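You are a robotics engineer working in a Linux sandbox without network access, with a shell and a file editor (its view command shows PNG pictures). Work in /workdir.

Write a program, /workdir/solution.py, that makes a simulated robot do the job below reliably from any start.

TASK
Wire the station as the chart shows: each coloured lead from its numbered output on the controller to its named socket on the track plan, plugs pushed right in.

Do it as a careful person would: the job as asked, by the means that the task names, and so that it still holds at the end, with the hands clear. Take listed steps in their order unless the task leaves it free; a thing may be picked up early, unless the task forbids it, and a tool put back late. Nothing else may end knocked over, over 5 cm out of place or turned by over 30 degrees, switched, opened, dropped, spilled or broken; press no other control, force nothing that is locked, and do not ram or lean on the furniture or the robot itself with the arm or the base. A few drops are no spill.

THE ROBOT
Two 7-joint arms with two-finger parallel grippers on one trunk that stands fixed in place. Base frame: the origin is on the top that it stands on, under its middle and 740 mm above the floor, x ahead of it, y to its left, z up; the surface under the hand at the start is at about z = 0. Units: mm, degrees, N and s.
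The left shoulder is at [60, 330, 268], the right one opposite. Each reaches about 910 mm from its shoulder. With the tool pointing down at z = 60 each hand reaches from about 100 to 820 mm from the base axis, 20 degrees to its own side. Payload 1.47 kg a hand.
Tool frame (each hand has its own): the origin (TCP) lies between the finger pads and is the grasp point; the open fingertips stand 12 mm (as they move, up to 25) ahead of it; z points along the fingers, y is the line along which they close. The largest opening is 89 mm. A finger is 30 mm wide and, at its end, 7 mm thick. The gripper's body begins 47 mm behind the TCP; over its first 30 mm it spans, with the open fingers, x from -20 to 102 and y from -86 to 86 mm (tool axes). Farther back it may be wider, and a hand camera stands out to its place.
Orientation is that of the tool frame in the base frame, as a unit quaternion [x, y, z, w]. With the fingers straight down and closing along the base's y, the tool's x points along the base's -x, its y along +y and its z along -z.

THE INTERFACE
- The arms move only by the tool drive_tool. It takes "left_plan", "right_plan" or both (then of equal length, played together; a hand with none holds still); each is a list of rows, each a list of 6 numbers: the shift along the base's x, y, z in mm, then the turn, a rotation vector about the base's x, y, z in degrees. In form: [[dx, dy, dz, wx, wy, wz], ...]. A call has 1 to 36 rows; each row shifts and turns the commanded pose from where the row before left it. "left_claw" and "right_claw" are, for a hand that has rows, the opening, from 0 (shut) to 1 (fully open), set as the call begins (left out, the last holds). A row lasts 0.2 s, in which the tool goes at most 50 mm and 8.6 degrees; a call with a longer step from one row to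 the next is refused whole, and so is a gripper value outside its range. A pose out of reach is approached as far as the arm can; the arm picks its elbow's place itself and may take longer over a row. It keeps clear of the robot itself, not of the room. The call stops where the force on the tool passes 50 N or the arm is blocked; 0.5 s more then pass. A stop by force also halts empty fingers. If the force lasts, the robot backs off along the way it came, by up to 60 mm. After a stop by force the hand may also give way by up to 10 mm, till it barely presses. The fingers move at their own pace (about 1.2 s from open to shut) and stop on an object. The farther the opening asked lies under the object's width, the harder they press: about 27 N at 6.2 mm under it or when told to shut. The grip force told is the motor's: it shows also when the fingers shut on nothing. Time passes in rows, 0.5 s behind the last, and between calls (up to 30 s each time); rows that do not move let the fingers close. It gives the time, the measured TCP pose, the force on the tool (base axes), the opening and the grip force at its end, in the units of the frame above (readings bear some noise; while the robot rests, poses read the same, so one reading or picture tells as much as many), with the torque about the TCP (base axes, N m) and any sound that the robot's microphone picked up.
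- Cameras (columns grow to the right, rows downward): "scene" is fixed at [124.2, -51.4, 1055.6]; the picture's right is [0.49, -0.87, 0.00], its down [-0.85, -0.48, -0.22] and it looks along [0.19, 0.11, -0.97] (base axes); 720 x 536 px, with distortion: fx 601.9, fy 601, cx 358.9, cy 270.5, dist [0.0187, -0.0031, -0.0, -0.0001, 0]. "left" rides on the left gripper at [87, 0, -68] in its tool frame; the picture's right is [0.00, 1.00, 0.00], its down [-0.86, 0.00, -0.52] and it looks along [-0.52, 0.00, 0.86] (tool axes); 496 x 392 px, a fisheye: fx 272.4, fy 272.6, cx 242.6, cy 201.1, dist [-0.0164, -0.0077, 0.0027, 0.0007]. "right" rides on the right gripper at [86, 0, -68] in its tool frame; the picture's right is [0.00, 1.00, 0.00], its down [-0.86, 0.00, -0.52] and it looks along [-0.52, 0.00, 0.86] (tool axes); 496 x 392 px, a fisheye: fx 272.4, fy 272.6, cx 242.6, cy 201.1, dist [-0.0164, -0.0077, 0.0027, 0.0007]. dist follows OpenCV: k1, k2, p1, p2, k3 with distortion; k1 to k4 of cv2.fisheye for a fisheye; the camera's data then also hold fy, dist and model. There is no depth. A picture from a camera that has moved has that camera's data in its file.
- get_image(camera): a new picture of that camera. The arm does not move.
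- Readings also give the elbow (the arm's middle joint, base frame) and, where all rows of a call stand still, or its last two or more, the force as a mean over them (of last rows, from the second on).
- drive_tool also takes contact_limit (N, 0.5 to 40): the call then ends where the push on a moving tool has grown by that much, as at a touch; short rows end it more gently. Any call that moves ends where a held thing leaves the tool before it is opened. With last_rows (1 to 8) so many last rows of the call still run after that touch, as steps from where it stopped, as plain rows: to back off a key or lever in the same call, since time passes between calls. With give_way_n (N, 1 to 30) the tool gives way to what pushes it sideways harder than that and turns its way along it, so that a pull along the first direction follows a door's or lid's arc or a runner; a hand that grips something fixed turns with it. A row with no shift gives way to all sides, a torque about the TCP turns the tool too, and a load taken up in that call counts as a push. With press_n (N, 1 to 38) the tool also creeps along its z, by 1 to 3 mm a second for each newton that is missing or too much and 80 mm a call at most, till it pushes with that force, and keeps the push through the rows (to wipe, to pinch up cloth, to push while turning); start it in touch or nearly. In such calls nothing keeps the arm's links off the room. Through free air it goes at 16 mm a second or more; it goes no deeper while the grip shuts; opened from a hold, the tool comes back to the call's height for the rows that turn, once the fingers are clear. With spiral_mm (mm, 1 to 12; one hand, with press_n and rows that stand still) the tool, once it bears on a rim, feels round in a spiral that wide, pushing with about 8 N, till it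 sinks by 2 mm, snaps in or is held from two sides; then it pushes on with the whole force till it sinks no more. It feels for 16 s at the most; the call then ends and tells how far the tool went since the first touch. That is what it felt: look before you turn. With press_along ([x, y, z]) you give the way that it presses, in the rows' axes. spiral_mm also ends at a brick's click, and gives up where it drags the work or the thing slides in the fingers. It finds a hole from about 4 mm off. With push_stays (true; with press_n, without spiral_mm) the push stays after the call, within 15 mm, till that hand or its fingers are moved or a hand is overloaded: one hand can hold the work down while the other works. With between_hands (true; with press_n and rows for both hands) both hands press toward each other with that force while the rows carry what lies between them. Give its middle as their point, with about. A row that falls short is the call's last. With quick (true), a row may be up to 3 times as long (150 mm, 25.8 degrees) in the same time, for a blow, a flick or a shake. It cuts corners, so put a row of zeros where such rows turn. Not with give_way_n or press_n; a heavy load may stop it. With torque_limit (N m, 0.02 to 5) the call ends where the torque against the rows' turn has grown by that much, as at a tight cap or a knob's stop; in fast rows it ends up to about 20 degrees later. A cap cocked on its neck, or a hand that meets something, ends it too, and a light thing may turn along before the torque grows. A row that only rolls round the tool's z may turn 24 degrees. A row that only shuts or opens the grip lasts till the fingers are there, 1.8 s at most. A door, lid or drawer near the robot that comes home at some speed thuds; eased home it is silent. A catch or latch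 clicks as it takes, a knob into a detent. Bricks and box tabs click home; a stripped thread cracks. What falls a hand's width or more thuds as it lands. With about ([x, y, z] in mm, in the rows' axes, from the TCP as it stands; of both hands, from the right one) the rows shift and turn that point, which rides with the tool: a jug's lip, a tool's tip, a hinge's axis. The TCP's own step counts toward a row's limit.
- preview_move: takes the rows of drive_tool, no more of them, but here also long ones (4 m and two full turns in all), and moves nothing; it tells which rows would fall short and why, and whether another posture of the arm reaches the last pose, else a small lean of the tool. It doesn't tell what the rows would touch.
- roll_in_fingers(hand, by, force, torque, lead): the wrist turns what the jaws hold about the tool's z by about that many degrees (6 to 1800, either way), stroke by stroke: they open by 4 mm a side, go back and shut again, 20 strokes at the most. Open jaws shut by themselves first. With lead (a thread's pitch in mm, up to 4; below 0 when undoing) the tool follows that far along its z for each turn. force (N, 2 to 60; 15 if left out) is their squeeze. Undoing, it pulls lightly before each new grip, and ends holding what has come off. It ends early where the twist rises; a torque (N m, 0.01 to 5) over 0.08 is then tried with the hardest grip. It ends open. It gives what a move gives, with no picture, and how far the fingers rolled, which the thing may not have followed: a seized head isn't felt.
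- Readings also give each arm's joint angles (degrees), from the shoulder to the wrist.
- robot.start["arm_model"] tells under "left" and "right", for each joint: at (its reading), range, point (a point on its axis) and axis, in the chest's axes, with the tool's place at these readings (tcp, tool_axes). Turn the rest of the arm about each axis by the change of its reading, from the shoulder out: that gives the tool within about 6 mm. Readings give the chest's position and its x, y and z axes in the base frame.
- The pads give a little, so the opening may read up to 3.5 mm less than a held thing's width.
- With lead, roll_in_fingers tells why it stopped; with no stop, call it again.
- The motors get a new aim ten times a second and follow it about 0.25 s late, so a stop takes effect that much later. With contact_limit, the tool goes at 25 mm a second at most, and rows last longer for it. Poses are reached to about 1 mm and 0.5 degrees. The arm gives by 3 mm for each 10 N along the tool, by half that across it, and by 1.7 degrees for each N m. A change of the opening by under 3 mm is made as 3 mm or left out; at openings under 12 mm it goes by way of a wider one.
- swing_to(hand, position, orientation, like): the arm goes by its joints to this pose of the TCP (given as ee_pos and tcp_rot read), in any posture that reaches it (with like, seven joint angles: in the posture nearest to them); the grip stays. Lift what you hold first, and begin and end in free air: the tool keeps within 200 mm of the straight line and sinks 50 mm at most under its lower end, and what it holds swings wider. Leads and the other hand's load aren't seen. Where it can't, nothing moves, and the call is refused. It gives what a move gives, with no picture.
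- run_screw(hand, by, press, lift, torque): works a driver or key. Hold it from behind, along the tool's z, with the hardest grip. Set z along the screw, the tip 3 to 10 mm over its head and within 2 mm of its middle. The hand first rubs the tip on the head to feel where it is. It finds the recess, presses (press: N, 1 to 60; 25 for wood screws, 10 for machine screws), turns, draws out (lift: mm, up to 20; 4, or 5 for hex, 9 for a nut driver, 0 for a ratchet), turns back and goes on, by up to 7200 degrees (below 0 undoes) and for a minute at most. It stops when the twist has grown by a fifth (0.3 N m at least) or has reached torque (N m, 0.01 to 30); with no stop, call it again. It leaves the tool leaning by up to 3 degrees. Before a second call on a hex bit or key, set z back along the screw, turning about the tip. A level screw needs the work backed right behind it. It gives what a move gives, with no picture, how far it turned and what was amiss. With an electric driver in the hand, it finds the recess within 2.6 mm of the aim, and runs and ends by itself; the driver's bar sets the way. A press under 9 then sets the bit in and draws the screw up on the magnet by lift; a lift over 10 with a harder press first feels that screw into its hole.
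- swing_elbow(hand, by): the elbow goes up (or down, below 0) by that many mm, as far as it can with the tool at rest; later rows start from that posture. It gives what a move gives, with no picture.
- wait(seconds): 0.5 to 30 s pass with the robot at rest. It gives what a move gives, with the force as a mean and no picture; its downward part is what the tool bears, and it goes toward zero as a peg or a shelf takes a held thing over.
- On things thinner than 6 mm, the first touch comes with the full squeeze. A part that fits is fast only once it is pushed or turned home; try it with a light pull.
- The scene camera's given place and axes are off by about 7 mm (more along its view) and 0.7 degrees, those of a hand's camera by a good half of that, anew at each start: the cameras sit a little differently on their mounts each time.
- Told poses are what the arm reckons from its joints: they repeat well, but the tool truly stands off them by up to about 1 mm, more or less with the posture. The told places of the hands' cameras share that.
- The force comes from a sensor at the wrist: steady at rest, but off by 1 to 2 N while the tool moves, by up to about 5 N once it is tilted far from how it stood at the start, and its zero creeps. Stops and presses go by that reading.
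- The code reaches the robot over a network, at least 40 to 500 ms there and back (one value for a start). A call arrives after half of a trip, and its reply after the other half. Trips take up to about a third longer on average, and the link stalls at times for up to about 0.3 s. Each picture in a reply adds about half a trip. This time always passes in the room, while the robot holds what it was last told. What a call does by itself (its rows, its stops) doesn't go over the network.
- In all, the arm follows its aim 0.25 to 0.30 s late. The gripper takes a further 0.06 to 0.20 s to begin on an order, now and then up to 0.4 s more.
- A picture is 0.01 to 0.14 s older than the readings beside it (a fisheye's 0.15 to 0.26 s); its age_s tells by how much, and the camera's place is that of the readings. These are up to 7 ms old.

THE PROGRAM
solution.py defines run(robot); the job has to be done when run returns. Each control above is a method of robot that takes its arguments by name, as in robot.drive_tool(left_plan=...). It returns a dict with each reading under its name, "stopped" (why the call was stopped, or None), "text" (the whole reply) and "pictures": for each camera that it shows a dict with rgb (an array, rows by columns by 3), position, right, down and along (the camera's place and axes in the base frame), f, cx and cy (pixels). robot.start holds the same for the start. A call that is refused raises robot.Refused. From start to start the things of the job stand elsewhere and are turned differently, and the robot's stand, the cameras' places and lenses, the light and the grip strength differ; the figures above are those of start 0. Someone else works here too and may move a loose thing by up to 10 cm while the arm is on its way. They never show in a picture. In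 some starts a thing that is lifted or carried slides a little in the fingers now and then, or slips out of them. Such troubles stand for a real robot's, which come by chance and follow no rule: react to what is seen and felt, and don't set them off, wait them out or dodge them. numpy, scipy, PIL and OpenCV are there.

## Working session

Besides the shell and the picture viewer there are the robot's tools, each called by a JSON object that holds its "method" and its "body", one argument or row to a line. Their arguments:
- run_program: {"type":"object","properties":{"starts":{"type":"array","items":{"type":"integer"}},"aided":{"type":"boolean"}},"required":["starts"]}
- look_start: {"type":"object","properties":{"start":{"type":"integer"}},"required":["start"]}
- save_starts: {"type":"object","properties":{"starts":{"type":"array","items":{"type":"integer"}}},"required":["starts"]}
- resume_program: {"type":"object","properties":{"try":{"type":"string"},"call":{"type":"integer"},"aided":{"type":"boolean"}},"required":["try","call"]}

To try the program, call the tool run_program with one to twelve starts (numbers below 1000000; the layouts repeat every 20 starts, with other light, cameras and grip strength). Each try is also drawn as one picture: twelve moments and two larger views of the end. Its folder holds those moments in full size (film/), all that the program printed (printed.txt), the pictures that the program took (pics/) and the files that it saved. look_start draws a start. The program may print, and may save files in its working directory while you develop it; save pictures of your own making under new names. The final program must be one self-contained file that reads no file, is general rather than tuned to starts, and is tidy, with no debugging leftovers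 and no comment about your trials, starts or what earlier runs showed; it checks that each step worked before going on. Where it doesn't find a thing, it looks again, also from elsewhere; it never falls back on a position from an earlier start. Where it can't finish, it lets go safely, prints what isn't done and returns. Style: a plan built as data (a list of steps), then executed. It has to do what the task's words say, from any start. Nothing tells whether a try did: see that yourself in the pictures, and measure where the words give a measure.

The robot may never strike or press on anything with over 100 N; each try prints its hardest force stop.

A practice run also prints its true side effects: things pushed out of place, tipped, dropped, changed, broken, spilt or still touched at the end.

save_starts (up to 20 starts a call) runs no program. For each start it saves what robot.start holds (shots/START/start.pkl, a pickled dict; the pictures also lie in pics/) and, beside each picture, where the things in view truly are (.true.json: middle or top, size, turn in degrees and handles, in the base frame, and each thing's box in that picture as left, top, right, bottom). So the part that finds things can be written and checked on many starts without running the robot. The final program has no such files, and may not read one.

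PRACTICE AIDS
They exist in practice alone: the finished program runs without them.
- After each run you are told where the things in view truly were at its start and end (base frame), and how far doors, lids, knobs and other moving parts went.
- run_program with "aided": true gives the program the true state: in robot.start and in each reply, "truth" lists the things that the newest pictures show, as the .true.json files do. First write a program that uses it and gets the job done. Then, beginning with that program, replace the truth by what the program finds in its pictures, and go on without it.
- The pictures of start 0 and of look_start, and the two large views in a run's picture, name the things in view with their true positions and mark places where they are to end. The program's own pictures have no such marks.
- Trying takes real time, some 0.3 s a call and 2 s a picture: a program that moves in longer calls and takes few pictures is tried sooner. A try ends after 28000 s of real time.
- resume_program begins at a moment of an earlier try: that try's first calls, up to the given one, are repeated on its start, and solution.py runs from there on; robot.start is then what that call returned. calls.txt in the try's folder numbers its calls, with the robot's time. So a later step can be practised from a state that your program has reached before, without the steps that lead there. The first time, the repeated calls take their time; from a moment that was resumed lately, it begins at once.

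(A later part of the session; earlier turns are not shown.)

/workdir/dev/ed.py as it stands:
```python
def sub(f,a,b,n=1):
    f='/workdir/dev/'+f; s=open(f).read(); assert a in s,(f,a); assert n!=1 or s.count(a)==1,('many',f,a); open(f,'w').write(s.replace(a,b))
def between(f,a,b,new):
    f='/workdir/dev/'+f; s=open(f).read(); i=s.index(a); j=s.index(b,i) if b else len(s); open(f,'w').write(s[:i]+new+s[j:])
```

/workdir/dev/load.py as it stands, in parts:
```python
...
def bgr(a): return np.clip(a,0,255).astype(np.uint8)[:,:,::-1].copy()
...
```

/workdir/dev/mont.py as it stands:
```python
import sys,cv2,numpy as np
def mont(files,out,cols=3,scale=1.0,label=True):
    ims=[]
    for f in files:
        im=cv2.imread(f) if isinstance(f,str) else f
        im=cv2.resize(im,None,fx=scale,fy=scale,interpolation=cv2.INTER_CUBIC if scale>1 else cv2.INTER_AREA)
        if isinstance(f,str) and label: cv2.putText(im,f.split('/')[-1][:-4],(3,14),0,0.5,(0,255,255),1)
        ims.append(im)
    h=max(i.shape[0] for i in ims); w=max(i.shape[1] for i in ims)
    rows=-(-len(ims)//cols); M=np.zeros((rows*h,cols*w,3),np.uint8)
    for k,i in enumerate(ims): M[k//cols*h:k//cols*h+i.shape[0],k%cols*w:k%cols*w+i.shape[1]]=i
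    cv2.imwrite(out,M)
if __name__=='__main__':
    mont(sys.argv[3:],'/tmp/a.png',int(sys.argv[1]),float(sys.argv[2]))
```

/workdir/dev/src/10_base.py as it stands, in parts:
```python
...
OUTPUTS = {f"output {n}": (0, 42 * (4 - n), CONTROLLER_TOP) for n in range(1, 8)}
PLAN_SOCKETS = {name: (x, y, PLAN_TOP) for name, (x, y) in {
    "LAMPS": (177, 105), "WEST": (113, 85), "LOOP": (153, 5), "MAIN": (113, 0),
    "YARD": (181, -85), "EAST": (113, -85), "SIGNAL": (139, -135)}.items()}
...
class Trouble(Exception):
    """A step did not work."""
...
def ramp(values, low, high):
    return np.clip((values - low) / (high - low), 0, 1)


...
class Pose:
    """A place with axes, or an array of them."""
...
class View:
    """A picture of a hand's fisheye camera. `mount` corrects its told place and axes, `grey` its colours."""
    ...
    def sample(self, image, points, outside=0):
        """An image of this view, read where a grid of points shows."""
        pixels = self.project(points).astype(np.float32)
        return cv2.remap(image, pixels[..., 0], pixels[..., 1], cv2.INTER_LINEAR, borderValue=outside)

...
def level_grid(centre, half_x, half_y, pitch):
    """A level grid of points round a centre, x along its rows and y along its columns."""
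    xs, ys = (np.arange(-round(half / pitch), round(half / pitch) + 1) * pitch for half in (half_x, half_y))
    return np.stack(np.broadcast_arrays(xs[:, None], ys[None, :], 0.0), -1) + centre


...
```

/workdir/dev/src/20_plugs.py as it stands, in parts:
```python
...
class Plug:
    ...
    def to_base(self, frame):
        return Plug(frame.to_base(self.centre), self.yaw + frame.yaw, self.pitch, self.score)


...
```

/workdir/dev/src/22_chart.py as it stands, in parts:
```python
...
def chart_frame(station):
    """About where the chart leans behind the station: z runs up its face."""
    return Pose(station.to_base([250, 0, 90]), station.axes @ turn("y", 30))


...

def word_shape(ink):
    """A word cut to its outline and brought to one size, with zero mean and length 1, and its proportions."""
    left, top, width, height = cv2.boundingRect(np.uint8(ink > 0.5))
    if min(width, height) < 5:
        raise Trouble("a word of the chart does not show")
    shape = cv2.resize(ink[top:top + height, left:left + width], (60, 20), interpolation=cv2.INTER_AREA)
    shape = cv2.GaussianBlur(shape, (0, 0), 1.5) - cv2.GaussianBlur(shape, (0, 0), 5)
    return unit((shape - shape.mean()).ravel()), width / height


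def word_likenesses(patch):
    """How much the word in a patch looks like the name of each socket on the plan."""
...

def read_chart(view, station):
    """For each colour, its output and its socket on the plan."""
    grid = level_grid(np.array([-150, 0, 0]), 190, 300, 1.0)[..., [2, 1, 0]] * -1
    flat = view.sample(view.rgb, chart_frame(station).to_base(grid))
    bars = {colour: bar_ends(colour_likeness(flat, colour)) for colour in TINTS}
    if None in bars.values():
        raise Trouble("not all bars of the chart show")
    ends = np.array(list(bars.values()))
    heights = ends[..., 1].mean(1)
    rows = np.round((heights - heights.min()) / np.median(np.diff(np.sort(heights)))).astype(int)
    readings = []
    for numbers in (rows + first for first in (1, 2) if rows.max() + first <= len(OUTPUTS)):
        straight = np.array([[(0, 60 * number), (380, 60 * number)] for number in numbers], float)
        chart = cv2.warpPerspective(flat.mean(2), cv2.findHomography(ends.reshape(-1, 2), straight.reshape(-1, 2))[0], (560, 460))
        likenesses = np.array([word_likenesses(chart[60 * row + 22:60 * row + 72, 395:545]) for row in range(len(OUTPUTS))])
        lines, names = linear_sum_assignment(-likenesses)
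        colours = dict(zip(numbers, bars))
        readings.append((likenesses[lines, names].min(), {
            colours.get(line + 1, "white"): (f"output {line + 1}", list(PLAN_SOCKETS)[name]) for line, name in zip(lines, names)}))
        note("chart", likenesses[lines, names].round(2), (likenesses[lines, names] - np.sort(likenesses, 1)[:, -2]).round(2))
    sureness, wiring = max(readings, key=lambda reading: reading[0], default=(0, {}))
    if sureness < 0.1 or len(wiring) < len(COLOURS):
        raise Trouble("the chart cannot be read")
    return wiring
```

```bash
cd /workdir/dev; cat src/35_route.py src/50_job.py; cat dbg.py
```

```text
# ---------------------------------------------------------------- planning how to take a plug and where to bring it

# The angle from the fingers to the pin. The hand leans back to pick a plug up and forward to plug it in.
PLUGGING_SLANTS = (20, 25, 30, 35, 42)
LAYING_SLANTS = (35, 55, 75, 90, -90, -70)
CARRY_HEIGHT = 155.0
RELEASE_OPENING = 23.0


@dataclass
class Hold:
    """Where a plug's middle is in tool axes, and its slant."""
    centre: np.ndarray
    slant: float

    @classmethod
    def ideal(cls, slant):
        """Held so that one corner of the fingertips clears the board, and the other the socket."""
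        upward, _, ahead = turn("y", abs(slant)).T
        front, rear = np.array([HALF_FINGER, 0, FINGERTIP]), np.array([-HALF_FINGER, 0, FINGERTIP])
        centre = (front @ ahead + 3.5 - HALF_BODY) * ahead + (rear @ upward + HALF_WIDTH - 1) * upward
        return cls(centre * [np.sign(slant), 1, 1], slant)

    def stance_for(self, plug):
        """The stance that puts the held plug where another one is."""
        lean = np.sign(self.slant) * (90 - plug.pitch) - self.slant
        return stance_with(self.centre, plug.centre, plug.yaw + 180 * (self.slant < 0), lean)

    def plug(self, tool):
        yaw, lean = tool.stance[3:]
        pitch = 90 - np.sign(self.slant) * (lean + self.slant)
        return Plug(tool.to_base(self.centre), yaw + 180 * (self.slant < 0), pitch)


@dataclass
class Route:
    """How an arm takes a plug: its posture over the plug, the slant, and how far the hand is yawed from the plug."""
    cost: float
    arm: Arm
    posture: np.ndarray
    slant: float
    skew: float


def grip_opening(skew):
    return 22 + 0.3 * abs((skew + 45) % 90 - 45)


def lifted(stance):
    return raised(stance, np.maximum(CARRY_HEIGHT - stance[..., 2], 0))


def carry_path(start, ends):
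    """Up, across and down, from a stance to each of several."""
    ends = ends.copy()
    ends[..., 3] = start[3] + wrapped(ends[..., 3] - start[3])
    start = np.broadcast_to(start, ends.shape)
    return np.concatenate([np.linspace(start, lifted(start), 4)[1:], np.linspace(lifted(start), lifted(ends), 15)[1:],
                           np.linspace(lifted(ends), ends, 4)[1:]])


def delivery_costs(arm, joints, start, ends, blocks):
    """The cost of carrying a plug to each end stance (columns) from each posture at the start (rows)."""
    path = carry_path(start, ends)
    postures, reached = arm.chain.follow(np.repeat(joints[:, None], len(ends), 1), path)
    hand = hand_crowding(tool_pose(path[2:]), RELEASE_OPENING, blocks).max(0)
    twist = np.abs(wrapped(ends[:, 3] - start[3])) / 181
    costs = arm.posture_cost(postures[2::2], blocks).max(0) + arm.posture_cost(postures[-1], blocks)
    return np.where(reached, costs + penalty(hand, twist), np.inf)


def routes(arm, plug, goals, slants, blocks):
    """The best route for each slant that can bring a plug to one of some goals."""
    skews = np.array([0, -10, 10, -20, 20, -30, 30] if plug.pitch < 70 else [0, 90, 180, -90])
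    for slant in slants:
        hold = Hold.ideal(slant)
        starts = [hold.stance_for(replace(plug, yaw=plug.yaw + skew)) for skew in skews]
        grip_costs = [penalty(hand_crowding(tool_pose(raised(start, [1, 15])), grip_opening(skew), blocks).max())
                      + (skew % 90 > 0) * (skew / 25) ** 2 for skew, start in zip(skews, starts)]
        ends = np.array([hold.stance_for(goal) for goal in goals])
        ends = ends[hand_crowding(tool_pose(ends), RELEASE_OPENING, blocks) < 1]
        for choice in np.argsort(grip_costs)[:3]:
            if not np.isfinite(grip_costs[choice]) or not len(ends):
                break
            start = starts[choice]
            joints, costs = arm.postures(start, blocks, 8)
            if len(joints):
                costs = costs + delivery_costs(arm, joints, start, ends, blocks).min(1) + grip_costs[choice]
                if np.isfinite(costs.min()):
                    above = arm.chain.follow(joints[costs.argmin()], np.linspace(start, lifted(start), 4))[0][-1]
                    yield Route(costs.min(), arm, above, slant, skews[choice])
                    break


# ---------------------------------------------------------------- the job

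CHART = {"blue": ("output 1", "LOOP"), "yellow": ("output 2", "YARD"), "red": ("output 3", "MAIN"),
         "white": ("output 4", "EAST"), "green": ("output 5", "WEST"), "orange": ("output 6", "LAMPS"),
         "purple": ("output 7", "SIGNAL")}
SEARCH_PLACES = np.array([(50, 0), (40, 200), (40, -200), (40, 380), (40, -380), (-110, 170), (-110, -170)], float)
HOPS = ((0, 0), (-2.5, 0), (2.5, 0), (-5, 0), (5, 0), (-1.2, 2.2), (1.2, -2.2))
CORD_REACH = 275.0


def seated_plug(socket, yaw=0.0):
    return Plug(np.array(SOCKETS[socket]) + HALF_BODY * UP, yaw, 90.0)


class Job:
    """What is known of the station, and the steps of wiring it. Plugs are kept in station axes."""

    def __init__(self, robot):
        self.arms = [Arm(robot, hand) for hand in SIDE]
        self.loose = {colour: [] for colour in COLOURS}
        self.seated = {colour: {} for colour in COLOURS}

    # ---- moving about

    def obstacles(self, arm, but=None, parked=False):
        blocks = furniture(arm.station)
        for colour in COLOURS:
            blocks += [plug_block(plug.to_base(arm.station), SLEEVE * (plug.pitch > 70))
                       for plug in [*self.loose[colour], *self.seated[colour].values()] if plug is not but]
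        for other in self.arms:
            if other is not arm:
                blocks += other.blocks(PARKED if parked else other.joints)
        return blocks

    def airspace(self, arm):
        """The obstacles of a travelling hand, which also stays over the cords."""
        return self.obstacles(arm) + [block(arm.station, (-60, -460, 0), (230, 460, 105))]

    def park(self, arm):
        if np.abs(arm.joints - PARKED).max() > 10:
            arm.travel(PARKED, self.airspace(arm))

    def make_way(self, arm):
        for other in self.arms:
            if other is not arm:
                self.park(other)

    def look_from(self, arm, at, yaws, lean):
        """A view with the camera at a point (station axes), at the most comfortable of some yaws."""
        self.make_way(arm)
        blocks, choices = self.airspace(arm), []
        for yaw in yaws:
            stance = stance_with(CAMERA, arm.station.to_base(at), arm.station.yaw + yaw, lean)
            if hand_crowding(tool_pose(stance), arm.opening, blocks) < 1:
                choices += zip(*arm.postures(stance, blocks, 1))
        if not choices:
            raise Trouble(f"the {arm.hand} camera cannot get to its viewpoint")
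        arm.travel(min(choices, key=lambda choice: choice[1])[0], blocks)
        arm.drive([np.zeros(6)])
        return arm.look()

    # ---- looking

    def lookalikes(self, arm, colour):
        """What has a lead's colour but is no loose plug: its seated end, and the white feet of the arms."""
        feet = [box_corners(arm.station.to_local(other.chain.points[0] * [1, 1, 0.1]), 60, 30) for other in self.arms]
        return feet + [box_corners(plug.centre + 4 * UP, 9, 19) for plug in self.seated[colour].values()]

    def survey(self, arm):
        """Find the station, learn how the camera sits on its mount, and find the leads on this arm's side."""
        side = arm.side
        views = [self.look_from(arm, (110, side * 60 - 30, 400), [side * 10], 15)]
        station = find_station(views[0])
        if station is None:
            raise Trouble("the station is not in view")
        arm.station = station
        for x, y, z, yaw, lean in ((70, 40, 270, 70, 10), (80, 130, 250, -15, 35), (-20, -130, 250, 20, -15)):
            views.append(self.look_from(arm, (x, side * y, z), [side * yaw], lean))
        arm.mount, arm.station = calibrate(views, station)
        arm.grey = board_grey(views[0].remounted(arm.mount), arm.station)
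        near = np.array([30, side * 300, 260])
        views = [self.look_from(arm, near, [side * 30], 15).within(arm.station)]
        for colour in COLOURS:
            found = self.loose[colour] + find_plugs(views, colour, near, 150, 2, self.lookalikes(arm, colour))
            self.loose[colour] = sorted(found, key=lambda plug: -plug.score)[:2]

    def plugs_near(self, place, colour):
        """The loose plugs of a colour round a place, seen from two sides."""
        arm = min(self.arms, key=lambda arm: -arm.side * place[1])
        views = [self.look_from(arm, (np.clip(place[0] + 25, -80, 170), place[1] + arm.side * aside, 230),
                                arm.side * np.array([0, 30, 60, 90]), 15).within(arm.station) for aside in (-55, 65)]
        return find_plugs(views, colour, place, 150, 2 - len(self.seated[colour]), self.lookalikes(arm, colour))

    def sight(self, colour):
        """Find a lead's loose plugs again, first where they were last."""
        known = self.loose[colour]
        last = known[0].centre[:2] if known else SEARCH_PLACES[0]
        for place in [last, *sorted(SEARCH_PLACES, key=lambda place: np.linalg.norm(place - last))]:
            found = self.plugs_near(place, colour)
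            if found and np.linalg.norm(found[0].centre[:2] - place) > 80:
                found = self.plugs_near(found[0].centre[:2], colour)
            if found:
                unseen = [plug for plug in known[1:] if np.linalg.norm(plug.centre[:2] - place) > 120]
                self.loose[colour] = (sorted(found, key=lambda plug: abs(plug.centre[1])) + unseen)[:2]
                return
        raise Trouble(f"no loose {colour} plug shows")

    # ---- handling a plug

    def best_route(self, plug, goals, slants):
        found = [route for arm in self.arms
                 for route in routes(arm, plug.to_base(arm.station), [goal.to_base(arm.station) for goal in goals],
                                     slants, self.obstacles(arm, plug, parked=True))]
        note(' | '.join('%s %.2f s%d k%d' % (r.arm.hand[0], r.cost, r.slant, r.skew) for r in sorted(found, key=lambda r: r.cost)[:4]))
        return min(found, key=lambda route: route.cost, default=None)

    def pick(self, route, colour, plug):
        """Take a loose plug; returns how it is held."""
        arm, hold = route.arm, Hold.ideal(route.slant)
        self.make_way(arm)
        arm.travel(route.posture, self.airspace(arm))
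        expected = plug.to_base(arm.station)
        arm.move(raised(hold.stance_for(replace(expected, yaw=expected.yaw + route.skew)), 55), opening=45, speed=0.7)
        seen = fit_plug([arm.look()], colour, expected, SLIDING)
        note("  close look", (seen.centre - expected.centre).round(1), "%.1f %.2f" % (seen.yaw - expected.yaw, seen.score))
        if seen.score < 0.5 or np.linalg.norm(seen.centre - expected.centre) > 7 or abs(seen.yaw - expected.yaw) > 12:
            raise Trouble(f"the {colour} plug is no longer where it was")
        stance = hold.stance_for(replace(seen, yaw=seen.yaw + route.skew))
        arm.move(raised(stance, 45), opening=grip_opening(route.skew))
        arm.move(raised(stance, 14), speed=0.4)
        arm.move(stance, speed=0.05, contact_limit=4)
        note("  down to", (arm.pose.at - stance[:3]).round(1), "stopped" * bool(arm.stopped))
        if arm.pose.at[2] > stance[2] + 5:
            raise Trouble("the fingers met something over the plug")
        arm.grip(0)
        if not 10 < arm.opening < 13.5:
            raise Trouble("the fingers did not close on the plug")
        self.loose[colour] = [other for other in self.loose[colour] if other is not plug]
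        return replace(hold, centre=arm.pose.to_local(seen.centre) * [1, 0, 1])

    def carry(self, arm, hold, goals):
        """Bring the held plug over the goal that is easiest to get to; returns the stance that puts it there."""
        start = arm.aim.stance
        ends = np.array([hold.stance_for(goal.to_base(arm.station)) for goal in goals])
        costs = delivery_costs(arm, arm.joints[None], start, raised(ends, 1.5), self.obstacles(arm))[0]
        if not np.isfinite(costs.min()):
            raise Trouble("there is no way to carry the plug")
        path = carry_path(start, ends[costs.argmin()])
        note("  carry yaw %.0f cost %.2f" % (path[-1][3], costs.min()))
        if arm.move(*path[:-3], speed=0.8) or arm.opening < 9:
            raise Trouble("the plug was lost or held back on its way")
        return path[-1]

    def push_home(self, arm, seat):
        """Push the held plug into the socket under it, feeling for the hole in small hops, until it snaps."""
        level = turn("z", seat[3])[:, :2]
        for hop in HOPS:
            aim = seat + np.r_[level @ hop, 0, 0]
            arm.move(raised(aim, PIN + 3), speed=0.1, contact_limit=10)
            arm.settle(raised(aim, PIN + 3))
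            arm.move(raised(aim, -10), speed=0.035, contact_limit=22)
            short = arm.pose.at[2] - seat[2]
            note("  hop", hop, "short %.1f" % short, ((arm.pose.at - seat[:3]) @ level).round(1), "SNAP" * arm.snapped)
            if not arm.snapped and short < PIN - 1.5:
                arm.move(np.r_[arm.pose.at[:2], seat[2] - 14, seat[3:]], speed=0.035, contact_limit=32)
                note("   harder short %.1f" % (arm.pose.at[2] - seat[2]), "SNAP" * arm.snapped)
            if arm.snapped:
                return
            if arm.opening < 9:
                break
            arm.move(np.r_[arm.pose.at[:2], seat[2] + PIN + 4, seat[3:]], speed=0.1)
        raise Trouble("the plug does not go in")

    def let_go(self, arm):
        """Open the fingers, draw them off the plug and rise."""
        arm.grip(RELEASE_OPENING)
        back = arm.aim.stance - np.r_[arm.aim.axes[:, 2] * 40, 0, 0]
        arm.drive([np.r_[-arm.aim.axes[:, 2] * 4, 0, 0, 0]])
        for _ in range(2):
            if not arm.move(back, speed=0.2, contact_limit=6):
                break
        arm.look()
        arm.move(lifted(back), speed=0.2, contact_limit=6)

    def resting_places(self, colour, side):
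        """Free places beside the boxes where a plug can be laid down within reach of its other end."""
        places = [Plug(np.array([x, side * y, BOARD_TOP + HALF_WIDTH]), yaw)
                  for x in (0, 50) for y in (215, 250) for yaw in (0, -side * 30, -side * 60)]
        return [place for place in places
                if all(np.linalg.norm(place.centre - plug.centre) < CORD_REACH for plug in self.seated[colour].values())
                and all(np.linalg.norm(place.centre - plug.centre) > 32 for plugs in self.loose.values() for plug in plugs)]

    def lay_down(self, arm, hold, colour, places):
        end = self.carry(arm, hold, places)
        arm.move(raised(end, 20), speed=0.4)
        arm.move(raised(end, 0.5), speed=0.06, contact_limit=4)

    def connect(self, colour, socket):
        """Bring one end of a lead into a socket."""
        sockets = [seated_plug(socket, yaw) for yaw in range(-180, 180, 15)]
        for attempt in range(6):
            arm = hold = None
            try:
                self.sight(colour)
                plug = self.loose[colour][0]
                places = self.resting_places(colour, np.sign(plug.centre[1]))
                route = self.best_route(plug, sockets, PLUGGING_SLANTS)
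                direct = route is not None
                route = route or self.best_route(plug, places, LAYING_SLANTS)
                if route is None:
                    raise Trouble("no way to take the plug")
                arm = route.arm
                hold = self.pick(route, colour, plug)
                if direct:
                    seat = self.carry(arm, hold, sockets)
                    arm.look()
                    arm.move(raised(seat, PIN + 15), speed=0.4)
                    arm.look()
                    self.push_home(arm, seat)
                    self.seated[colour][socket] = seated_plug(socket, seat[3] - arm.station.yaw)
                    self.let_go(arm)
                    return
            except Trouble as trouble:
                note("TROUBLE", trouble)
            if hold is not None:
                if arm.opening > 9:
                    self.lay_down(arm, hold, colour, places)
                self.loose[colour].insert(0, hold.plug(arm.pose.within(arm.station)))
            if arm is not None:
                self.let_go(arm)
        raise Trouble(f"the {colour} lead is not in {socket}")


def run(robot):
    job = Job(robot)
    for arm in job.arms:
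        job.survey(arm)
    for colour, *sockets in [('red','MAIN','output 3'),('green','WEST','output 5'),('blue','output 1','LOOP'),('white','output 4','EAST'),('purple','output 7','SIGNAL'),('yellow','YARD','output 2'),('orange','LAMPS','output 6')]:
        for socket in sockets:
            note("==", colour, socket)
            job.connect(colour, socket)
    for arm in job.arms:
        job.park(arm)
    job.look_from(job.arms[0], (70, 0, 300), [0, 30], 20)
    job.park(job.arms[0])
# ---- development logging
import pickle, time as _time, traceback
LOG = []
_trace = open('trace.txt', 'w')
def note(*a):
    print(*a, file=_trace); _trace.flush()
_drive, _look, _swing, _read = Arm.drive, Arm.look, Arm.swing, Arm.read
_N = [0, 0.0]
def _fmt(v): return ' '.join('%.1f' % x for x in v)
def _r(self, reply):
    _read(self, reply); _N[1] = reply['t']; self.text = reply['text']
def _d(self, rows, opening=None, **o):
    want = self.aim
    for r in rows: want = want.stepped(r)
    s = _drive(self, rows, opening, **o); _N[0] += -(-len(rows) // 36)
    e = want.step_to(self.pose)
    note('   .%d t%.0f %s n=%d %s at %s err %s/%.1f F %s op %.1f J %s %s' % (_N[0], _N[1], self.hand[0], len(rows), {k: v for k, v in o.items() if k != 'press_along'} or '', _fmt(self.pose.at), _fmt(e[:3]), np.linalg.norm(e[3:]), _fmt(self.force), self.opening, self.joints.round().astype(int).tolist(), (s or '')[:90]))
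    if 'press_n' in o or 'sound' in self.text.lower() or 'heard' in self.text.lower(): note('      text:', ' '.join(l for l in self.text.split('\n') if not l.startswith(('left_', 'right_', 'chest', 't:')))[:500])
    return s
def _l(self):
    v = _look(self); _N[0] += 1
    LOG.append(dict(hand=self.hand, picture=v.picture, at=v.tool.at, axes=v.tool.axes, opening=v.opening, mount=self.mount.copy(), grey=self.grey.copy(), joints=self.joints, station=(self.station.at, self.station.axes)))
    note('   .%d %s look #%d' % (_N[0], self.hand[0], len(LOG) - 1))
    return v
def _s(self, joints):
    _swing(self, joints); _N[0] += 1
    note('   .%d t%.0f %s swing at %s J %s off %.1f %s' % (_N[0], _N[1], self.hand[0], _fmt(self.pose.at), self.joints.round().astype(int).tolist(), np.abs(joints - self.joints).max(), self.stopped or ''))
Arm.drive, Arm.look, Arm.swing, Arm.read = _d, _l, _s, _r
_run = run
def run(robot):
    try: _run(robot)
    except Exception as e:
        note(traceback.format_exc()); print('EXC', repr(e)[:200])
    finally:
        pickle.dump(LOG, open('log.pkl', 'wb')); print('cpu %.0f t %.0f calls %d' % (_time.process_time(), _N[1], _N[0]))
```

```bash
cd /workdir/dev; cat t13.py; cat load.py; cat state.py; cat ed.py; cat t7.py; cat tr.sh tr2.sh; ls ../runs; python3 t13.py
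```

```text
from load import *
print(cv2.__version__)
for n,hand,pic,at,ax,op,m,grey,sat,sax in pickle.load(open('charts.pkl','rb')):
    v=View(pic,Pose(at,ax),op,m,grey); S=Pose(sat,sax)
    try: print(n,[(k,a[-1],b) for k,(a,b) in read_chart(v,S).items()])
    except Trouble as e: print(n,e)
import glob,pickle,time,json,re,sys
for _f in sorted(glob.glob('/workdir/dev/src/*.py')): exec(compile(open(_f).read(),_f,'exec'))
from mont import mont
def note(*a): print(*a)
np.set_printoptions(precision=2,suppress=True,linewidth=170)
def views(run):
    L=pickle.load(open(glob.glob(f'/workdir/runs/{run}/log.pkl')[0],'rb')); out=[]
    for e in L:
        v=View(e['picture'],Pose(e['at'],e['axes']),e['opening'],e['mount'],e.get('grey',np.full(3,100.))); v.hand=e['hand']; v.mount=e['mount']; v.station=None if e['station'] is None else Pose(*e['station']); v.joints=e.get('joints')
        out.append(v)
    return out
def bgr(a): return np.clip(a,0,255).astype(np.uint8)[:,:,::-1].copy()
def show(run,idx,cols=4,scale=1.0,crop=None):
    V=views(run); ims=[]
    for i in idx:
        im=bgr(V[i].picture['rgb'])
        if crop: im=im[crop[0]:crop[1],crop[2]:crop[3]].copy()
        cv2.putText(im,'#%d'%i,(3,14),0,0.5,(0,255,255),1); ims.append(im)
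    mont(ims,'/tmp/a.png',cols,scale)
def overlay(v,S,k=2):
    im=cv2.resize(bgr(v.picture['rgb']*1.3),None,fx=k,fy=k,interpolation=cv2.INTER_CUBIC)
    def poly(P,c): cv2.polylines(im,[((v.project(S.to_base(P))+0.5)*k*8-4).astype(np.int32)],True,c,1,cv2.LINE_AA,3)
    a=np.linspace(0,6.28,16)
    for p in SOCKETS.values(): poly(np.array(p)+3.3*np.c_[np.cos(a),np.sin(a),0*a],(0,255,255))
    for lo,hi in (CONTROLLER,TRACK_PLAN,BOARD):
        c=np.array([[lo[0],lo[1],hi[2]],[hi[0],lo[1],hi[2]],[hi[0],hi[1],hi[2]],[lo[0],hi[1],hi[2]]])
        poly(np.vstack([np.linspace(c[i],c[(i+1)%4],30) for i in range(4)]),(255,0,255))
    return im
# python3 state.py run  -> python code that restores the calibration of a run into `job`
import sys,pickle,glob,numpy as np
def calib(run):
    L=pickle.load(open(glob.glob(f'/workdir/runs/{run}/log.pkl')[0],'rb')); out={}
    for e in L: out[e['hand']]=(e['mount'].round(4).tolist(),e['grey'].round(2).tolist(),e['station'][0].round(3).tolist(),float(np.degrees(np.arctan2(e['station'][1][1,0],e['station'][1][0,0]))))
    return out
if __name__=='__main__':
    print('CALIB=',{r:calib(r) for r in sys.argv[1:]})
    print('''def restored(robot, run):
    job = Job(robot)
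    for arm in job.arms:
        m, g, at, yaw = CALIB[run][arm.hand]
        arm.mount, arm.grey, arm.station = np.array(m), np.array(g), Pose(np.array(at), turn("z", yaw))
    return job
''')
def sub(f,a,b,n=1):
    f='/workdir/dev/'+f; s=open(f).read(); assert a in s,(f,a); assert n!=1 or s.count(a)==1,('many',f,a); open(f,'w').write(s.replace(a,b))
def between(f,a,b,new):
    f='/workdir/dev/'+f; s=open(f).read(); i=s.index(a); j=s.index(b,i) if b else len(s); open(f,'w').write(s[:i]+new+s[j:])
from load import *
for run in sys.argv[1:]:
    V=views(run); lines=open(f'/workdir/runs/{run}/trace.txt').read().split('\n')
    C={}
    for hand in SIDE:
        vs=[v.remounted(np.zeros(6)) for v in V if v.hand==hand and v.opening>88][:4]; t=time.time(); C[hand]=calibrate(vs,find_station(vs[0]))
    for i,l in enumerate(lines):
        if l.startswith('== '): colour,sock=l[3:].split(' ',1)
        if l.startswith('  down to'): down=l[10:]
        if l.startswith('  carry yaw') and 'look #' in lines[i+2] and 'look #' in lines[i+4]:
            a,b=[int(lines[i+k].split('#')[1]) for k in (2,4)]
            hops=[]
            for m in lines[i+5:i+60]:
                if m.startswith(('==','TROUBLE','  carry')): break
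                if m.startswith('  hop') : hops.append(m[6:].replace('short ',''))
                if m.startswith('   harder'): hops[-1]+=' H'+m[16:]
            S=V[a].station; place=S.to_base(SOCKETS[sock]); lev=turn('z',V[b].tool.yaw)[:,:2]
            m,S2=C[V[a].hand]; p2=S2.to_base(SOCKETS[sock]); out='cal n%5.1f y%5.1f |'%tuple((p2-place)@lev)
            for v in (V[a],V[b]):
                p=spot_socket(v.remounted(m),p2,sock in PLAN_SOCKETS,6)
                out+='      --      ' if p is None else ' n%5.1f y%5.1f'%tuple((p-place)@lev)
            print(run[9:],V[a].hand[0],'%-6s %-8s'%(colour,sock),out,'|',down[-13:].split()[-1] if 'stop' not in down else down[-13:],' ; '.join(hops[:3])[7:70])
#!/bin/bash
# brief trace
cut -c1-${2:-170} /workdir/runs/$1/trace.txt | grep -v " swing .*off [0-9]\.[0-9] $" | grep -v -E "^   \.[0-9]+ t[0-9]+ . n=[0-9]+  at.*\] $" | grep -v "contact_limit': 3}" | sed -e 's/\(left\|right\) joints allow a turn about the tool.s z of: \[[^]]*\]//' 
#!/bin/bash
# very brief trace: notes only
grep -v -E "^   \.[0-9]+ " /workdir/runs/$1/trace.txt | grep -v "text:  heard: snap" | cut -c1-${2:-110}
002_start9
003_start0
004_start0
005_start1
005_start14
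005_start17
005_start18
005_start3
005_start4
005_start6
005_start7
006_start0
007_start0
008_start0
009_start0
010_start0
011_start0
011_start17
011_start7
012_start0
013_start7
014_start0
015_start17
4.12.0
chart [ 0.46  0.3  -0.12  0.55  0.14  0.35  0.4 ] [0.32 0.29 0.   0.33 0.33 0.37 0.59]
1 the chart cannot be read
chart [ 0.42  0.33 -0.02  0.51  0.15  0.32  0.43] [0.37 0.25 0.01 0.28 0.31 0.32 0.58]
4 the chart cannot be read
chart [0.48 0.49 0.02 0.55 0.24 0.4  0.49] [0.36 0.47 0.04 0.28 0.4  0.35 0.64]
6 the chart cannot be read
chart [ 0.56  0.4  -0.04  0.56  0.27  0.4   0.48] [0.4  0.41 0.   0.29 0.43 0.38 0.69]
14 the chart cannot be read
chart [ 0.46  0.43 -0.05  0.59  0.34  0.39  0.48] [0.35 0.41 0.01 0.33 0.46 0.38 0.66]
17 the chart cannot be read
chart [ 0.52  0.45 -0.06  0.53  0.32  0.41  0.44] [0.32 0.45 0.01 0.25 0.45 0.33 0.69]
18 the chart cannot be read
```

```bash
cd /workdir/dev; ./tr2.sh 011_start17 | head -150
```

```text
  plug? orange 1 [ -3.9 385.8  18. ] yaw -0.7 pitch 0.0  0.99 0.79
  plug? orange 1 [ -4.4 419.4  18. ] yaw 345.0 pitch 25.0  0.94 0.85
  plug? yellow 1 [ -1.4 468.6   6. ] yaw 172.1 pitch 0.0  0.56 0.64
  plug? green 1 [ -4. 222.  18.] yaw 1.1 pitch 0.0  1.00 0.85
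  plug? green 1 [ -4.1 189.3  18. ] yaw 1.4 pitch 0.0  1.00 0.85
  plug? blue 1 [ -4.  255.9  18. ] yaw 0.4 pitch 0.0  1.00 0.86
  plug? blue 1 [ -3.8 288.8  18. ] yaw 0.1 pitch 0.0  1.00 0.84
  plug? white 1 [ -4.9 322.7  18. ] yaw -0.0 pitch 0.0  0.99 0.85
  plug? white 1 [ -4.6 355.9  18. ] yaw -1.0 pitch 0.0  0.99 0.84
  plug? red 1 [  -4.2 -188.6   18. ] yaw -1.3 pitch 0.0  1.00 0.86
  plug? red 1 [  -4.2 -221.6   18. ] yaw -0.5 pitch 0.0  1.00 0.86
  plug? yellow 1 [  -3.7 -361.7   18. ] yaw 0.4 pitch 0.0  1.00 0.86
  plug? yellow 1 [  -3.6 -328.8   18. ] yaw 0.1 pitch 0.0  0.99 0.86
  plug? purple 1 [  -3.8 -258.6   18. ] yaw -0.5 pitch 0.0  1.00 0.87
  plug? purple 1 [  -3.8 -291.7   18. ] yaw 0.0 pitch 0.0  1.00 0.84
== red MAIN
  plug? red 2 [  -4.5 -221.6   17.7] yaw -0.2 pitch 0.8  1.00 0.88
  plug? red 2 [  -4.5 -188.6   17.8] yaw -0.7 pitch 1.2  1.00 0.86
r 0.08 s35 k0 | l 0.11 s35 k0 | l 0.23 s42 k0 | r 0.40 s42 k0
  close look [-1.  -0.5  0. ] 0.1 0.83
  down to [ 0.3 -0.6  1.6] stopped
  carry yaw 3 cost 0.00
      text: right joints allow a turn about the tool's z of: [240.0, -110.0] heard: snap stopped in row 15 (ri
  hop (0, 0) short 1.6 [0.3 0.3] SNAP
== red output 3
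  plug? red 2 [  -5.3 -208.    17.6] yaw 47.5 pitch 5.6  0.99 0.83
l 0.07 s42 k0 | r 0.26 s42 k0 | l 0.34 s35 k0 | r 0.40 s35 k0
  close look [-2.4 -0.1  0. ] 0.3 0.84
  down to [-0.1  0.   0.1] 
  carry yaw 48 cost 0.00
      text: left joints allow a turn about the tool's z of: [140.0, -210.0] heard: snap stopped in row 15 (lef
  hop (0, 0) short 0.7 [0.2 0.3] SNAP
== green WEST
  plug? green 2 [ -5.  222.3  16.9] yaw 0.2 pitch -1.3  1.00 0.87
  plug? green 2 [ -5. 189.  17.] yaw 0.5 pitch -1.2  1.00 0.88
l 0.27 s42 k0 | l 0.31 s35 k0 | l 1.11 s30 k0
  close look [0.  0.4 0. ] -0.4 0.85
  down to [-0.2 -0.1  2. ] stopped
  carry yaw 78 cost 0.17
      text: left joints allow a turn about the tool's z of: [140.0, -210.0] heard: snap stopped in row 15 (lef
  hop (0, 0) short 1.1 [-0.1  0.2] SNAP
== green output 5
  plug? green 2 [ -6.7 219.5  17. ] yaw 347.7 pitch -3.3  1.00 0.86
l 0.15 s42 k0 | l 0.26 s35 k0 | l 1.08 s30 k0
  close look [-0.5 -0.2  0. ] -0.2 0.88
  down to [ 0.  -0.  -0.1] 
  carry yaw 18 cost 0.04
      text: left joints allow a turn about the tool's z of: [140.0, -210.0] heard: snap stopped in row 13 (lef
  hop (0, 0) short 1.9 [-0.3 -0.1] SNAP
== blue output 1
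  plug? blue 2 [ -5.4 289.2  17.4] yaw -0.1 pitch -0.9  1.00 0.85
  plug? blue 2 [ -5.5 256.1  17.1] yaw 0.1 pitch -1.5  1.00 0.85
l 0.47 s35 k0 | l 0.48 s42 k0 | l 1.22 s30 k0
  close look [0.  0.3 0. ] -0.7 0.87
  down to [ 0.1  0.3 -0. ] 
  carry yaw 78 cost 0.33
      text: left joints allow a turn about the tool's z of: [170.0, -200.0] heard: snap stopped in row 14 (lef
  hop (0, 0) short 1.1 [ 0.3 -0.1] SNAP
== blue LOOP
  plug? blue 2 [-15.9 282.7  16. ] yaw 318.8 pitch -2.2  0.98 0.86
l 0.45 s30 k0 | l 0.47 s25 k0 | l 0.58 s42 k0 | l 0.59 s35 k0
  close look [-0.2  0.3  0. ] -0.5 0.87
  down to [ 0.8 -0.3  1.7] stopped
  carry yaw 3 cost 0.09
      text: left joints allow a turn about the tool's z of: [100.0, -250.0] heard: snap stopped in row 14 (lef
  hop (0, 0) short -0.1 [1.1 0.5] SNAP
== white output 4
  plug? white 2 [ -5.2 323.4  17.1] yaw 0.3 pitch 0.1  0.99 0.86
  plug? white 1 [ -4.5 356.5  18. ] yaw 0.5 pitch 0.0  0.88 0.88
l 0.16 s30 k0 | l 0.22 s35 k0 | l 0.39 s42 k0 | l 0.42 s25 k0
  close look [-0.5 -0.4  0. ] -0.4 0.86
  down to [ 0.3 -0.1  0.2] 
  carry yaw 33 cost 0.08
      text: left joints allow a turn about the tool's z of: [140.0, -220.0] heard: snap stopped in row 14 (lef
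  hop (0, 0) short 0.4 [0.4 0.2] SNAP
== white EAST
  plug? white 1 [ -5.6 275.1  18. ] yaw 281.2 pitch 0.0  0.84 0.88
  plug? white 2 [ -5.7 274.8  17.3] yaw 281.1 pitch -2.4  0.98 0.83
l 0.81 s42 k0 | l 1.08 s35 k20 | l 1.23 s30 k20 | l 2.23 s25 k30
  close look [ 0.1 -2.4  0. ] -0.8 0.85
  down to [ 0.1 -0.1  6.3] stopped
TROUBLE the fingers met something over the plug
  plug? white 2 [ -3.1 271.6  17.1] yaw 281.2 pitch -1.4  0.95 0.80
l 0.25 s42 k0 | l 0.72 s35 k20 | l 0.90 s30 k20 | l 2.08 s25 k30
  close look [-2.8  0.7  0. ] -0.4 0.82
  down to [ 0.9 -0.3  1.9] stopped
  carry yaw -72 cost 0.01
      text: left joints allow a turn about the tool's z of: [210.0, -130.0] heard: snap stopped in row 15 (lef
  hop (0, 0) short 0.2 [ 2.  -0.7] SNAP
== purple output 7
  plug? purple 2 [  -4.1 -258.9   17.9] yaw -0.0 pitch 0.4  1.00 0.86
  plug? purple 2 [  -3.9 -291.7   18.1] yaw 0.0 pitch 0.5  1.00 0.85
l 0.08 s42 k0 | l 0.08 s35 k0 | r 0.14 s42 k0 | r 0.16 s35 k0
  close look [-3.8  0.4  0. ] -0.6 0.85
  down to [-0.1  0.6  0.5] 
  carry yaw 3 cost 0.00
  hop (0, 0) short 6.3 [ 0.2 -1.5] 
   harder short 0.5 
  hop (-2.5, 0) short 5.3 [-3.5 -0.9] 
   harder short 4.6 
  hop (2.5, 0) short 3.0 [ 3.8 -0.2] 
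   harder short 1.2 
  hop (-5, 0) short 4.5 [-5.6 -0.5] 
   harder short -1.2 
  hop (5, 0) short -2.8 [ 7.9 -0.7] 
   harder short -3.0 
  hop (-1.2, 2.2) short -0.8 [-2.2  0.9] 
   harder short -3.4 
  hop (1.2, -2.2) short -3.2 [ 1.2 -1.5] 
   harder short -3.4 
TROUBLE the plug does not go in
  carry yaw 3 cost 0.00
  plug? purple 2 [   7.5 -215.    17.4] yaw 2.3 pitch 1.0  1.00 0.87
  plug? purple 2 [-1.000e-01 -2.772e+02  1.670e+01] yaw 20.5 pitch 0.3  0.96 0.85
r 0.03 s42 k0 | l 0.07 s42 k0 | r 0.10 s35 k0 | l 0.15 s35 k0
  close look [-0.2 -0.6  0. ] -0.5 0.85
  down to [0.1 0.3 0.1] 
  carry yaw 3 cost 0.02
      text: right joints allow a turn about the tool's z of: [320.0, -120.0] heard: snap stopped in row 13 (ri
  hop (0, 0) short 1.2 [ 0.1 -0.8] SNAP
== purple SIGNAL
  plug? purple 2 [  -5.1 -272.5   16.2] yaw 47.6 pitch 0.9  1.00 0.85
l 0.09 s35 k0 | l 0.09 s42 k0 | l 0.09 s30 k0 | r 0.15 s30 k0
  close look [-3.5 -0.1  0. ] 0.2 0.85
  down to [0.1 0.  0.4] 
  carry yaw 48 cost 0.00
      text: left joints allow a turn about the tool's z of: [130.0, -260.0] heard: snap stopped in row 15 (lef
  hop (0, 0) short 1.2 [0.2 0.4] SNAP
== yellow YARD
  plug? yellow 2 [  -3.4 -361.7   17.9] yaw -0.3 pitch 0.5  1.00 0.86
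  plug? yellow 2 [  -3.3 -328.9   17.8] yaw -0.3 pitch 1.1  1.00 0.84
r 0.06 s35 k0 | r 0.06 s30 k0 | r 0.09 s42 k0 | l 0.14 s35 k0
  close look [-0.7 -0.6  0. ] -0.1 0.84
  down to [ 0.3 -0.5 -0.4] 
  carry yaw 18 cost 0.01
      text: right joints allow a turn about the tool's z of: [280.0, -100.0] heard: snap stopped in row 15 (ri
  hop (0, 0) short 1.5 [-0.4  0.3] SNAP
== yellow output 2
TROUBLE the right arm was stopped on its way
  plug? yellow 2 [  55.5 -296.4   17.9] yaw 43.2 pitch -9.5  0.97 0.78
  plug? yellow 2 [  53.9 -296.8   16.8] yaw 41.8 pitch 1.9  0.98 0.84
r 0.41 s35 k0 | l 0.56 s35 k0 | l 0.56 s42 k0 | r 0.57 s30 k0
  close look [ 0.5 -0.9  0. ] 0.4 0.85
  down to [-0.3 -0.4  0.8] 
  carry yaw 33 cost 0.14
      text: right joints allow a turn about the tool's z of: [240.0, -100.0] heard: snap hardest press of base
  hop (0, 0) short 2.4 [0.2 0.3] SNAP
== orange LAMPS
  plug? orange 2 [ -3.1 420.   15.3] yaw -0.2 pitch -2.4  0.97 0.78
  plug? orange 2 [ -3.1 386.4  17.4] yaw 1.0 pitch -10.8  0.90 0.81
```

```bash
cd /workdir/dev; cat > t14.py <<'EOF'
from load import *
ims=[]
for n,hand,pic,at,ax,op,m,grey,sat,sax in pickle.load(open('charts.pkl','rb'))[:4]:
    view=View(pic,Pose(at,ax),op,m,grey); station=Pose(sat,sax)
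    grid = level_grid(np.array([-150, 0, 0]), 190, 300, 1.0)[..., [2, 1, 0]] * -1
    flat = view.sample(view.rgb, chart_frame(station).to_base(grid))
    ims.append(bgr(flat*grey))
mont(ims,'/tmp/a.png',2,1.0)
EOF
python3 t14.py; ls ../runs/011_start17 ../runs/011_start17/film
```

```text
../runs/011_start17:
calls.txt
film
film.png
log.pkl
pics
printed.txt
solution.py
trace.txt

../runs/011_start17/film:
00_0s.png
01_45s.png
02_99s.png
03_141s.png
04_220s.png
05_348s.png
06_543s.png
07_709s.png
08_878s.png
09_1030s.png
10_1277s.png
11_1545s.png
```

View /tmp/a.png

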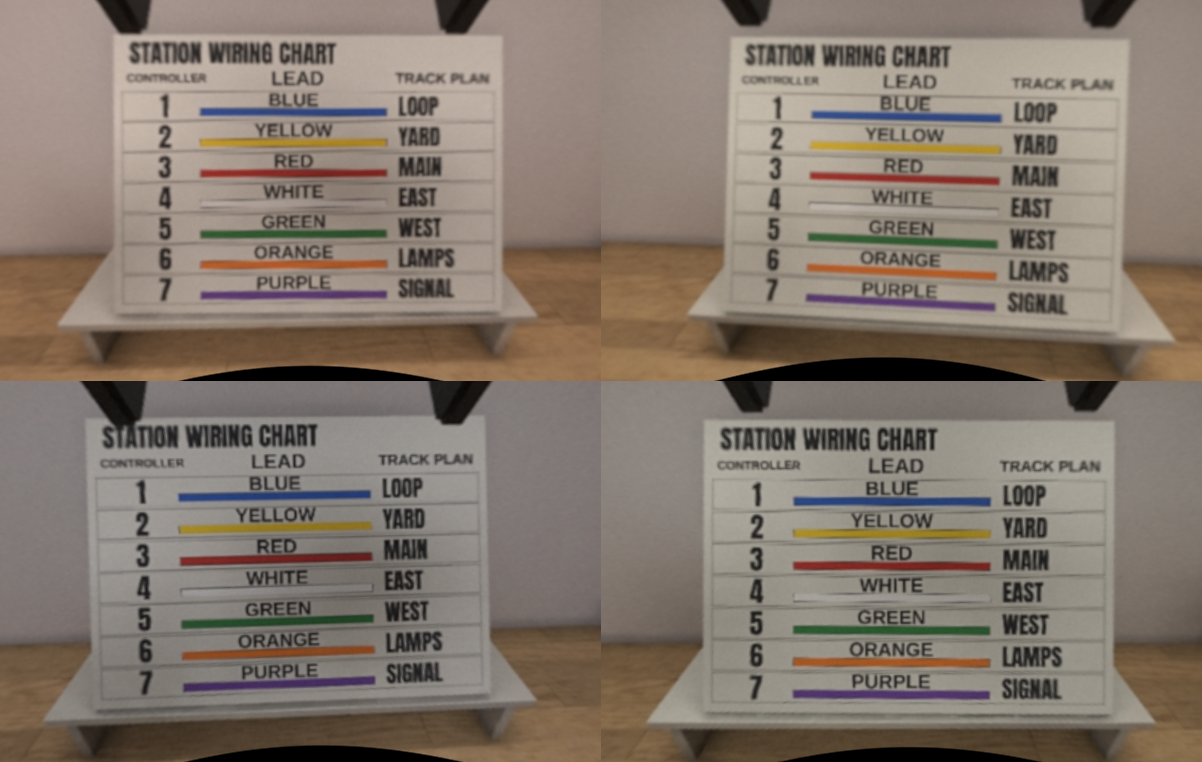

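View /workdir/start0/pics/000_scene.png

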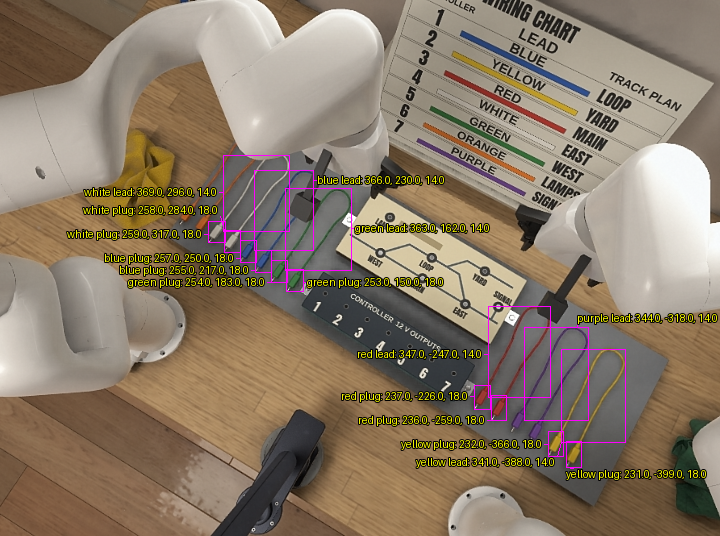

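```bash
cd /workdir/dev; python3 - <<'EOF'
from ed import *
between('src/22_chart.py','def word_shape(ink):','def read_chart','''def cut_out(ink):
    left, top, width, height = cv2.boundingRect(np.uint8(ink > 0.5))
    if min(width, height) < 4:
        raise Trouble("a word of the chart does not show")
    return ink[top:top + height, left:left + width]


def lettered(word):
    """A word in narrow, bold capitals."""
    letters = []
    for letter in word:
        drawn = cut_out(np.float32(cv2.putText(np.zeros((80, 80), np.uint8), letter, (10, 60), 0, 2, 1, 10)))
        letters.append(np.pad(cv2.resize(drawn, ({"I": 9, "M": 33, "W": 33}.get(letter, 20), 48)), ((0, 0), (1, 2))))
    return cut_out(np.hstack(letters))


def word_likeness(word, other):
    """Up to 1 for two words of the same shape and proportions."""
    shapes = [cv2.resize(ink, (60, 20), interpolation=cv2.INTER_AREA) for ink in (word, other)]
    shapes = [(cv2.GaussianBlur(shape, (0, 0), 1.5) - cv2.GaussianBlur(shape, (0, 0), 5)).ravel() for shape in shapes]
    return np.corrcoef(shapes)[0, 1] - abs(np.log(word.shape[1] * other.shape[0] / (word.shape[0] * other.shape[1])))


''')
sub('src/22_chart.py','''        likenesses = np.array([word_likenesses(chart[60 * row + 22:60 * row + 72, 395:545]) for row in range(len(OUTPUTS))])
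''','''        patches = [chart[60 * row + 22:60 * row + 72, 395:545] for row in range(len(OUTPUTS))]
        words = [cut_out(np.float32(ramp(patch, np.percentile(patch, 80), patch.min()))) for patch in patches]
        likenesses = np.array([[word_likeness(word, lettered(name)) for name in PLAN_SOCKETS] for word in words])
''')
EOF
python3 t13.py
```

```text
4.12.0
chart [0.52 0.44 0.44 0.66 0.57 0.56 0.37] [0.34 0.4  0.49 0.36 0.72 0.56 0.44]
1 [('blue', '1', 'LOOP'), ('yellow', '2', 'YARD'), ('red', '3', 'MAIN'), ('white', '4', 'EAST'), ('green', '5', 'WEST'), ('orange', '6', 'LAMPS'), ('purple', '7', 'SIGNAL')]
chart [0.5  0.53 0.45 0.63 0.59 0.6  0.4 ] [0.4  0.36 0.44 0.31 0.71 0.6  0.44]
4 [('blue', '1', 'LOOP'), ('yellow', '2', 'YARD'), ('red', '3', 'MAIN'), ('white', '4', 'EAST'), ('green', '5', 'WEST'), ('orange', '6', 'LAMPS'), ('purple', '7', 'SIGNAL')]
chart [0.57 0.64 0.52 0.67 0.67 0.61 0.45] [0.4  0.56 0.58 0.35 0.75 0.57 0.48]
6 [('blue', '1', 'LOOP'), ('yellow', '2', 'YARD'), ('red', '3', 'MAIN'), ('white', '4', 'EAST'), ('green', '5', 'WEST'), ('orange', '6', 'LAMPS'), ('purple', '7', 'SIGNAL')]
chart [0.53 0.6  0.53 0.66 0.68 0.61 0.46] [0.44 0.51 0.58 0.32 0.73 0.62 0.54]
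14 [('blue', '1', 'LOOP'), ('yellow', '2', 'YARD'), ('red', '3', 'MAIN'), ('white', '4', 'EAST'), ('green', '5', 'WEST'), ('orange', '6', 'LAMPS'), ('purple', '7', 'SIGNAL')]
chart [0.56 0.57 0.47 0.69 0.75 0.59 0.45] [0.42 0.49 0.56 0.36 0.77 0.59 0.51]
17 [('blue', '1', 'LOOP'), ('yellow', '2', 'YARD'), ('red', '3', 'MAIN'), ('white', '4', 'EAST'), ('green', '5', 'WEST'), ('orange', '6', 'LAMPS'), ('purple', '7', 'SIGNAL')]
chart [0.55 0.6  0.53 0.65 0.73 0.65 0.42] [0.39 0.51 0.59 0.32 0.8  0.57 0.53]
18 [('blue', '1', 'LOOP'), ('yellow', '2', 'YARD'), ('red', '3', 'MAIN'), ('white', '4', 'EAST'), ('green', '5', 'WEST'), ('orange', '6', 'LAMPS'), ('purple', '7', 'SIGNAL')]
```

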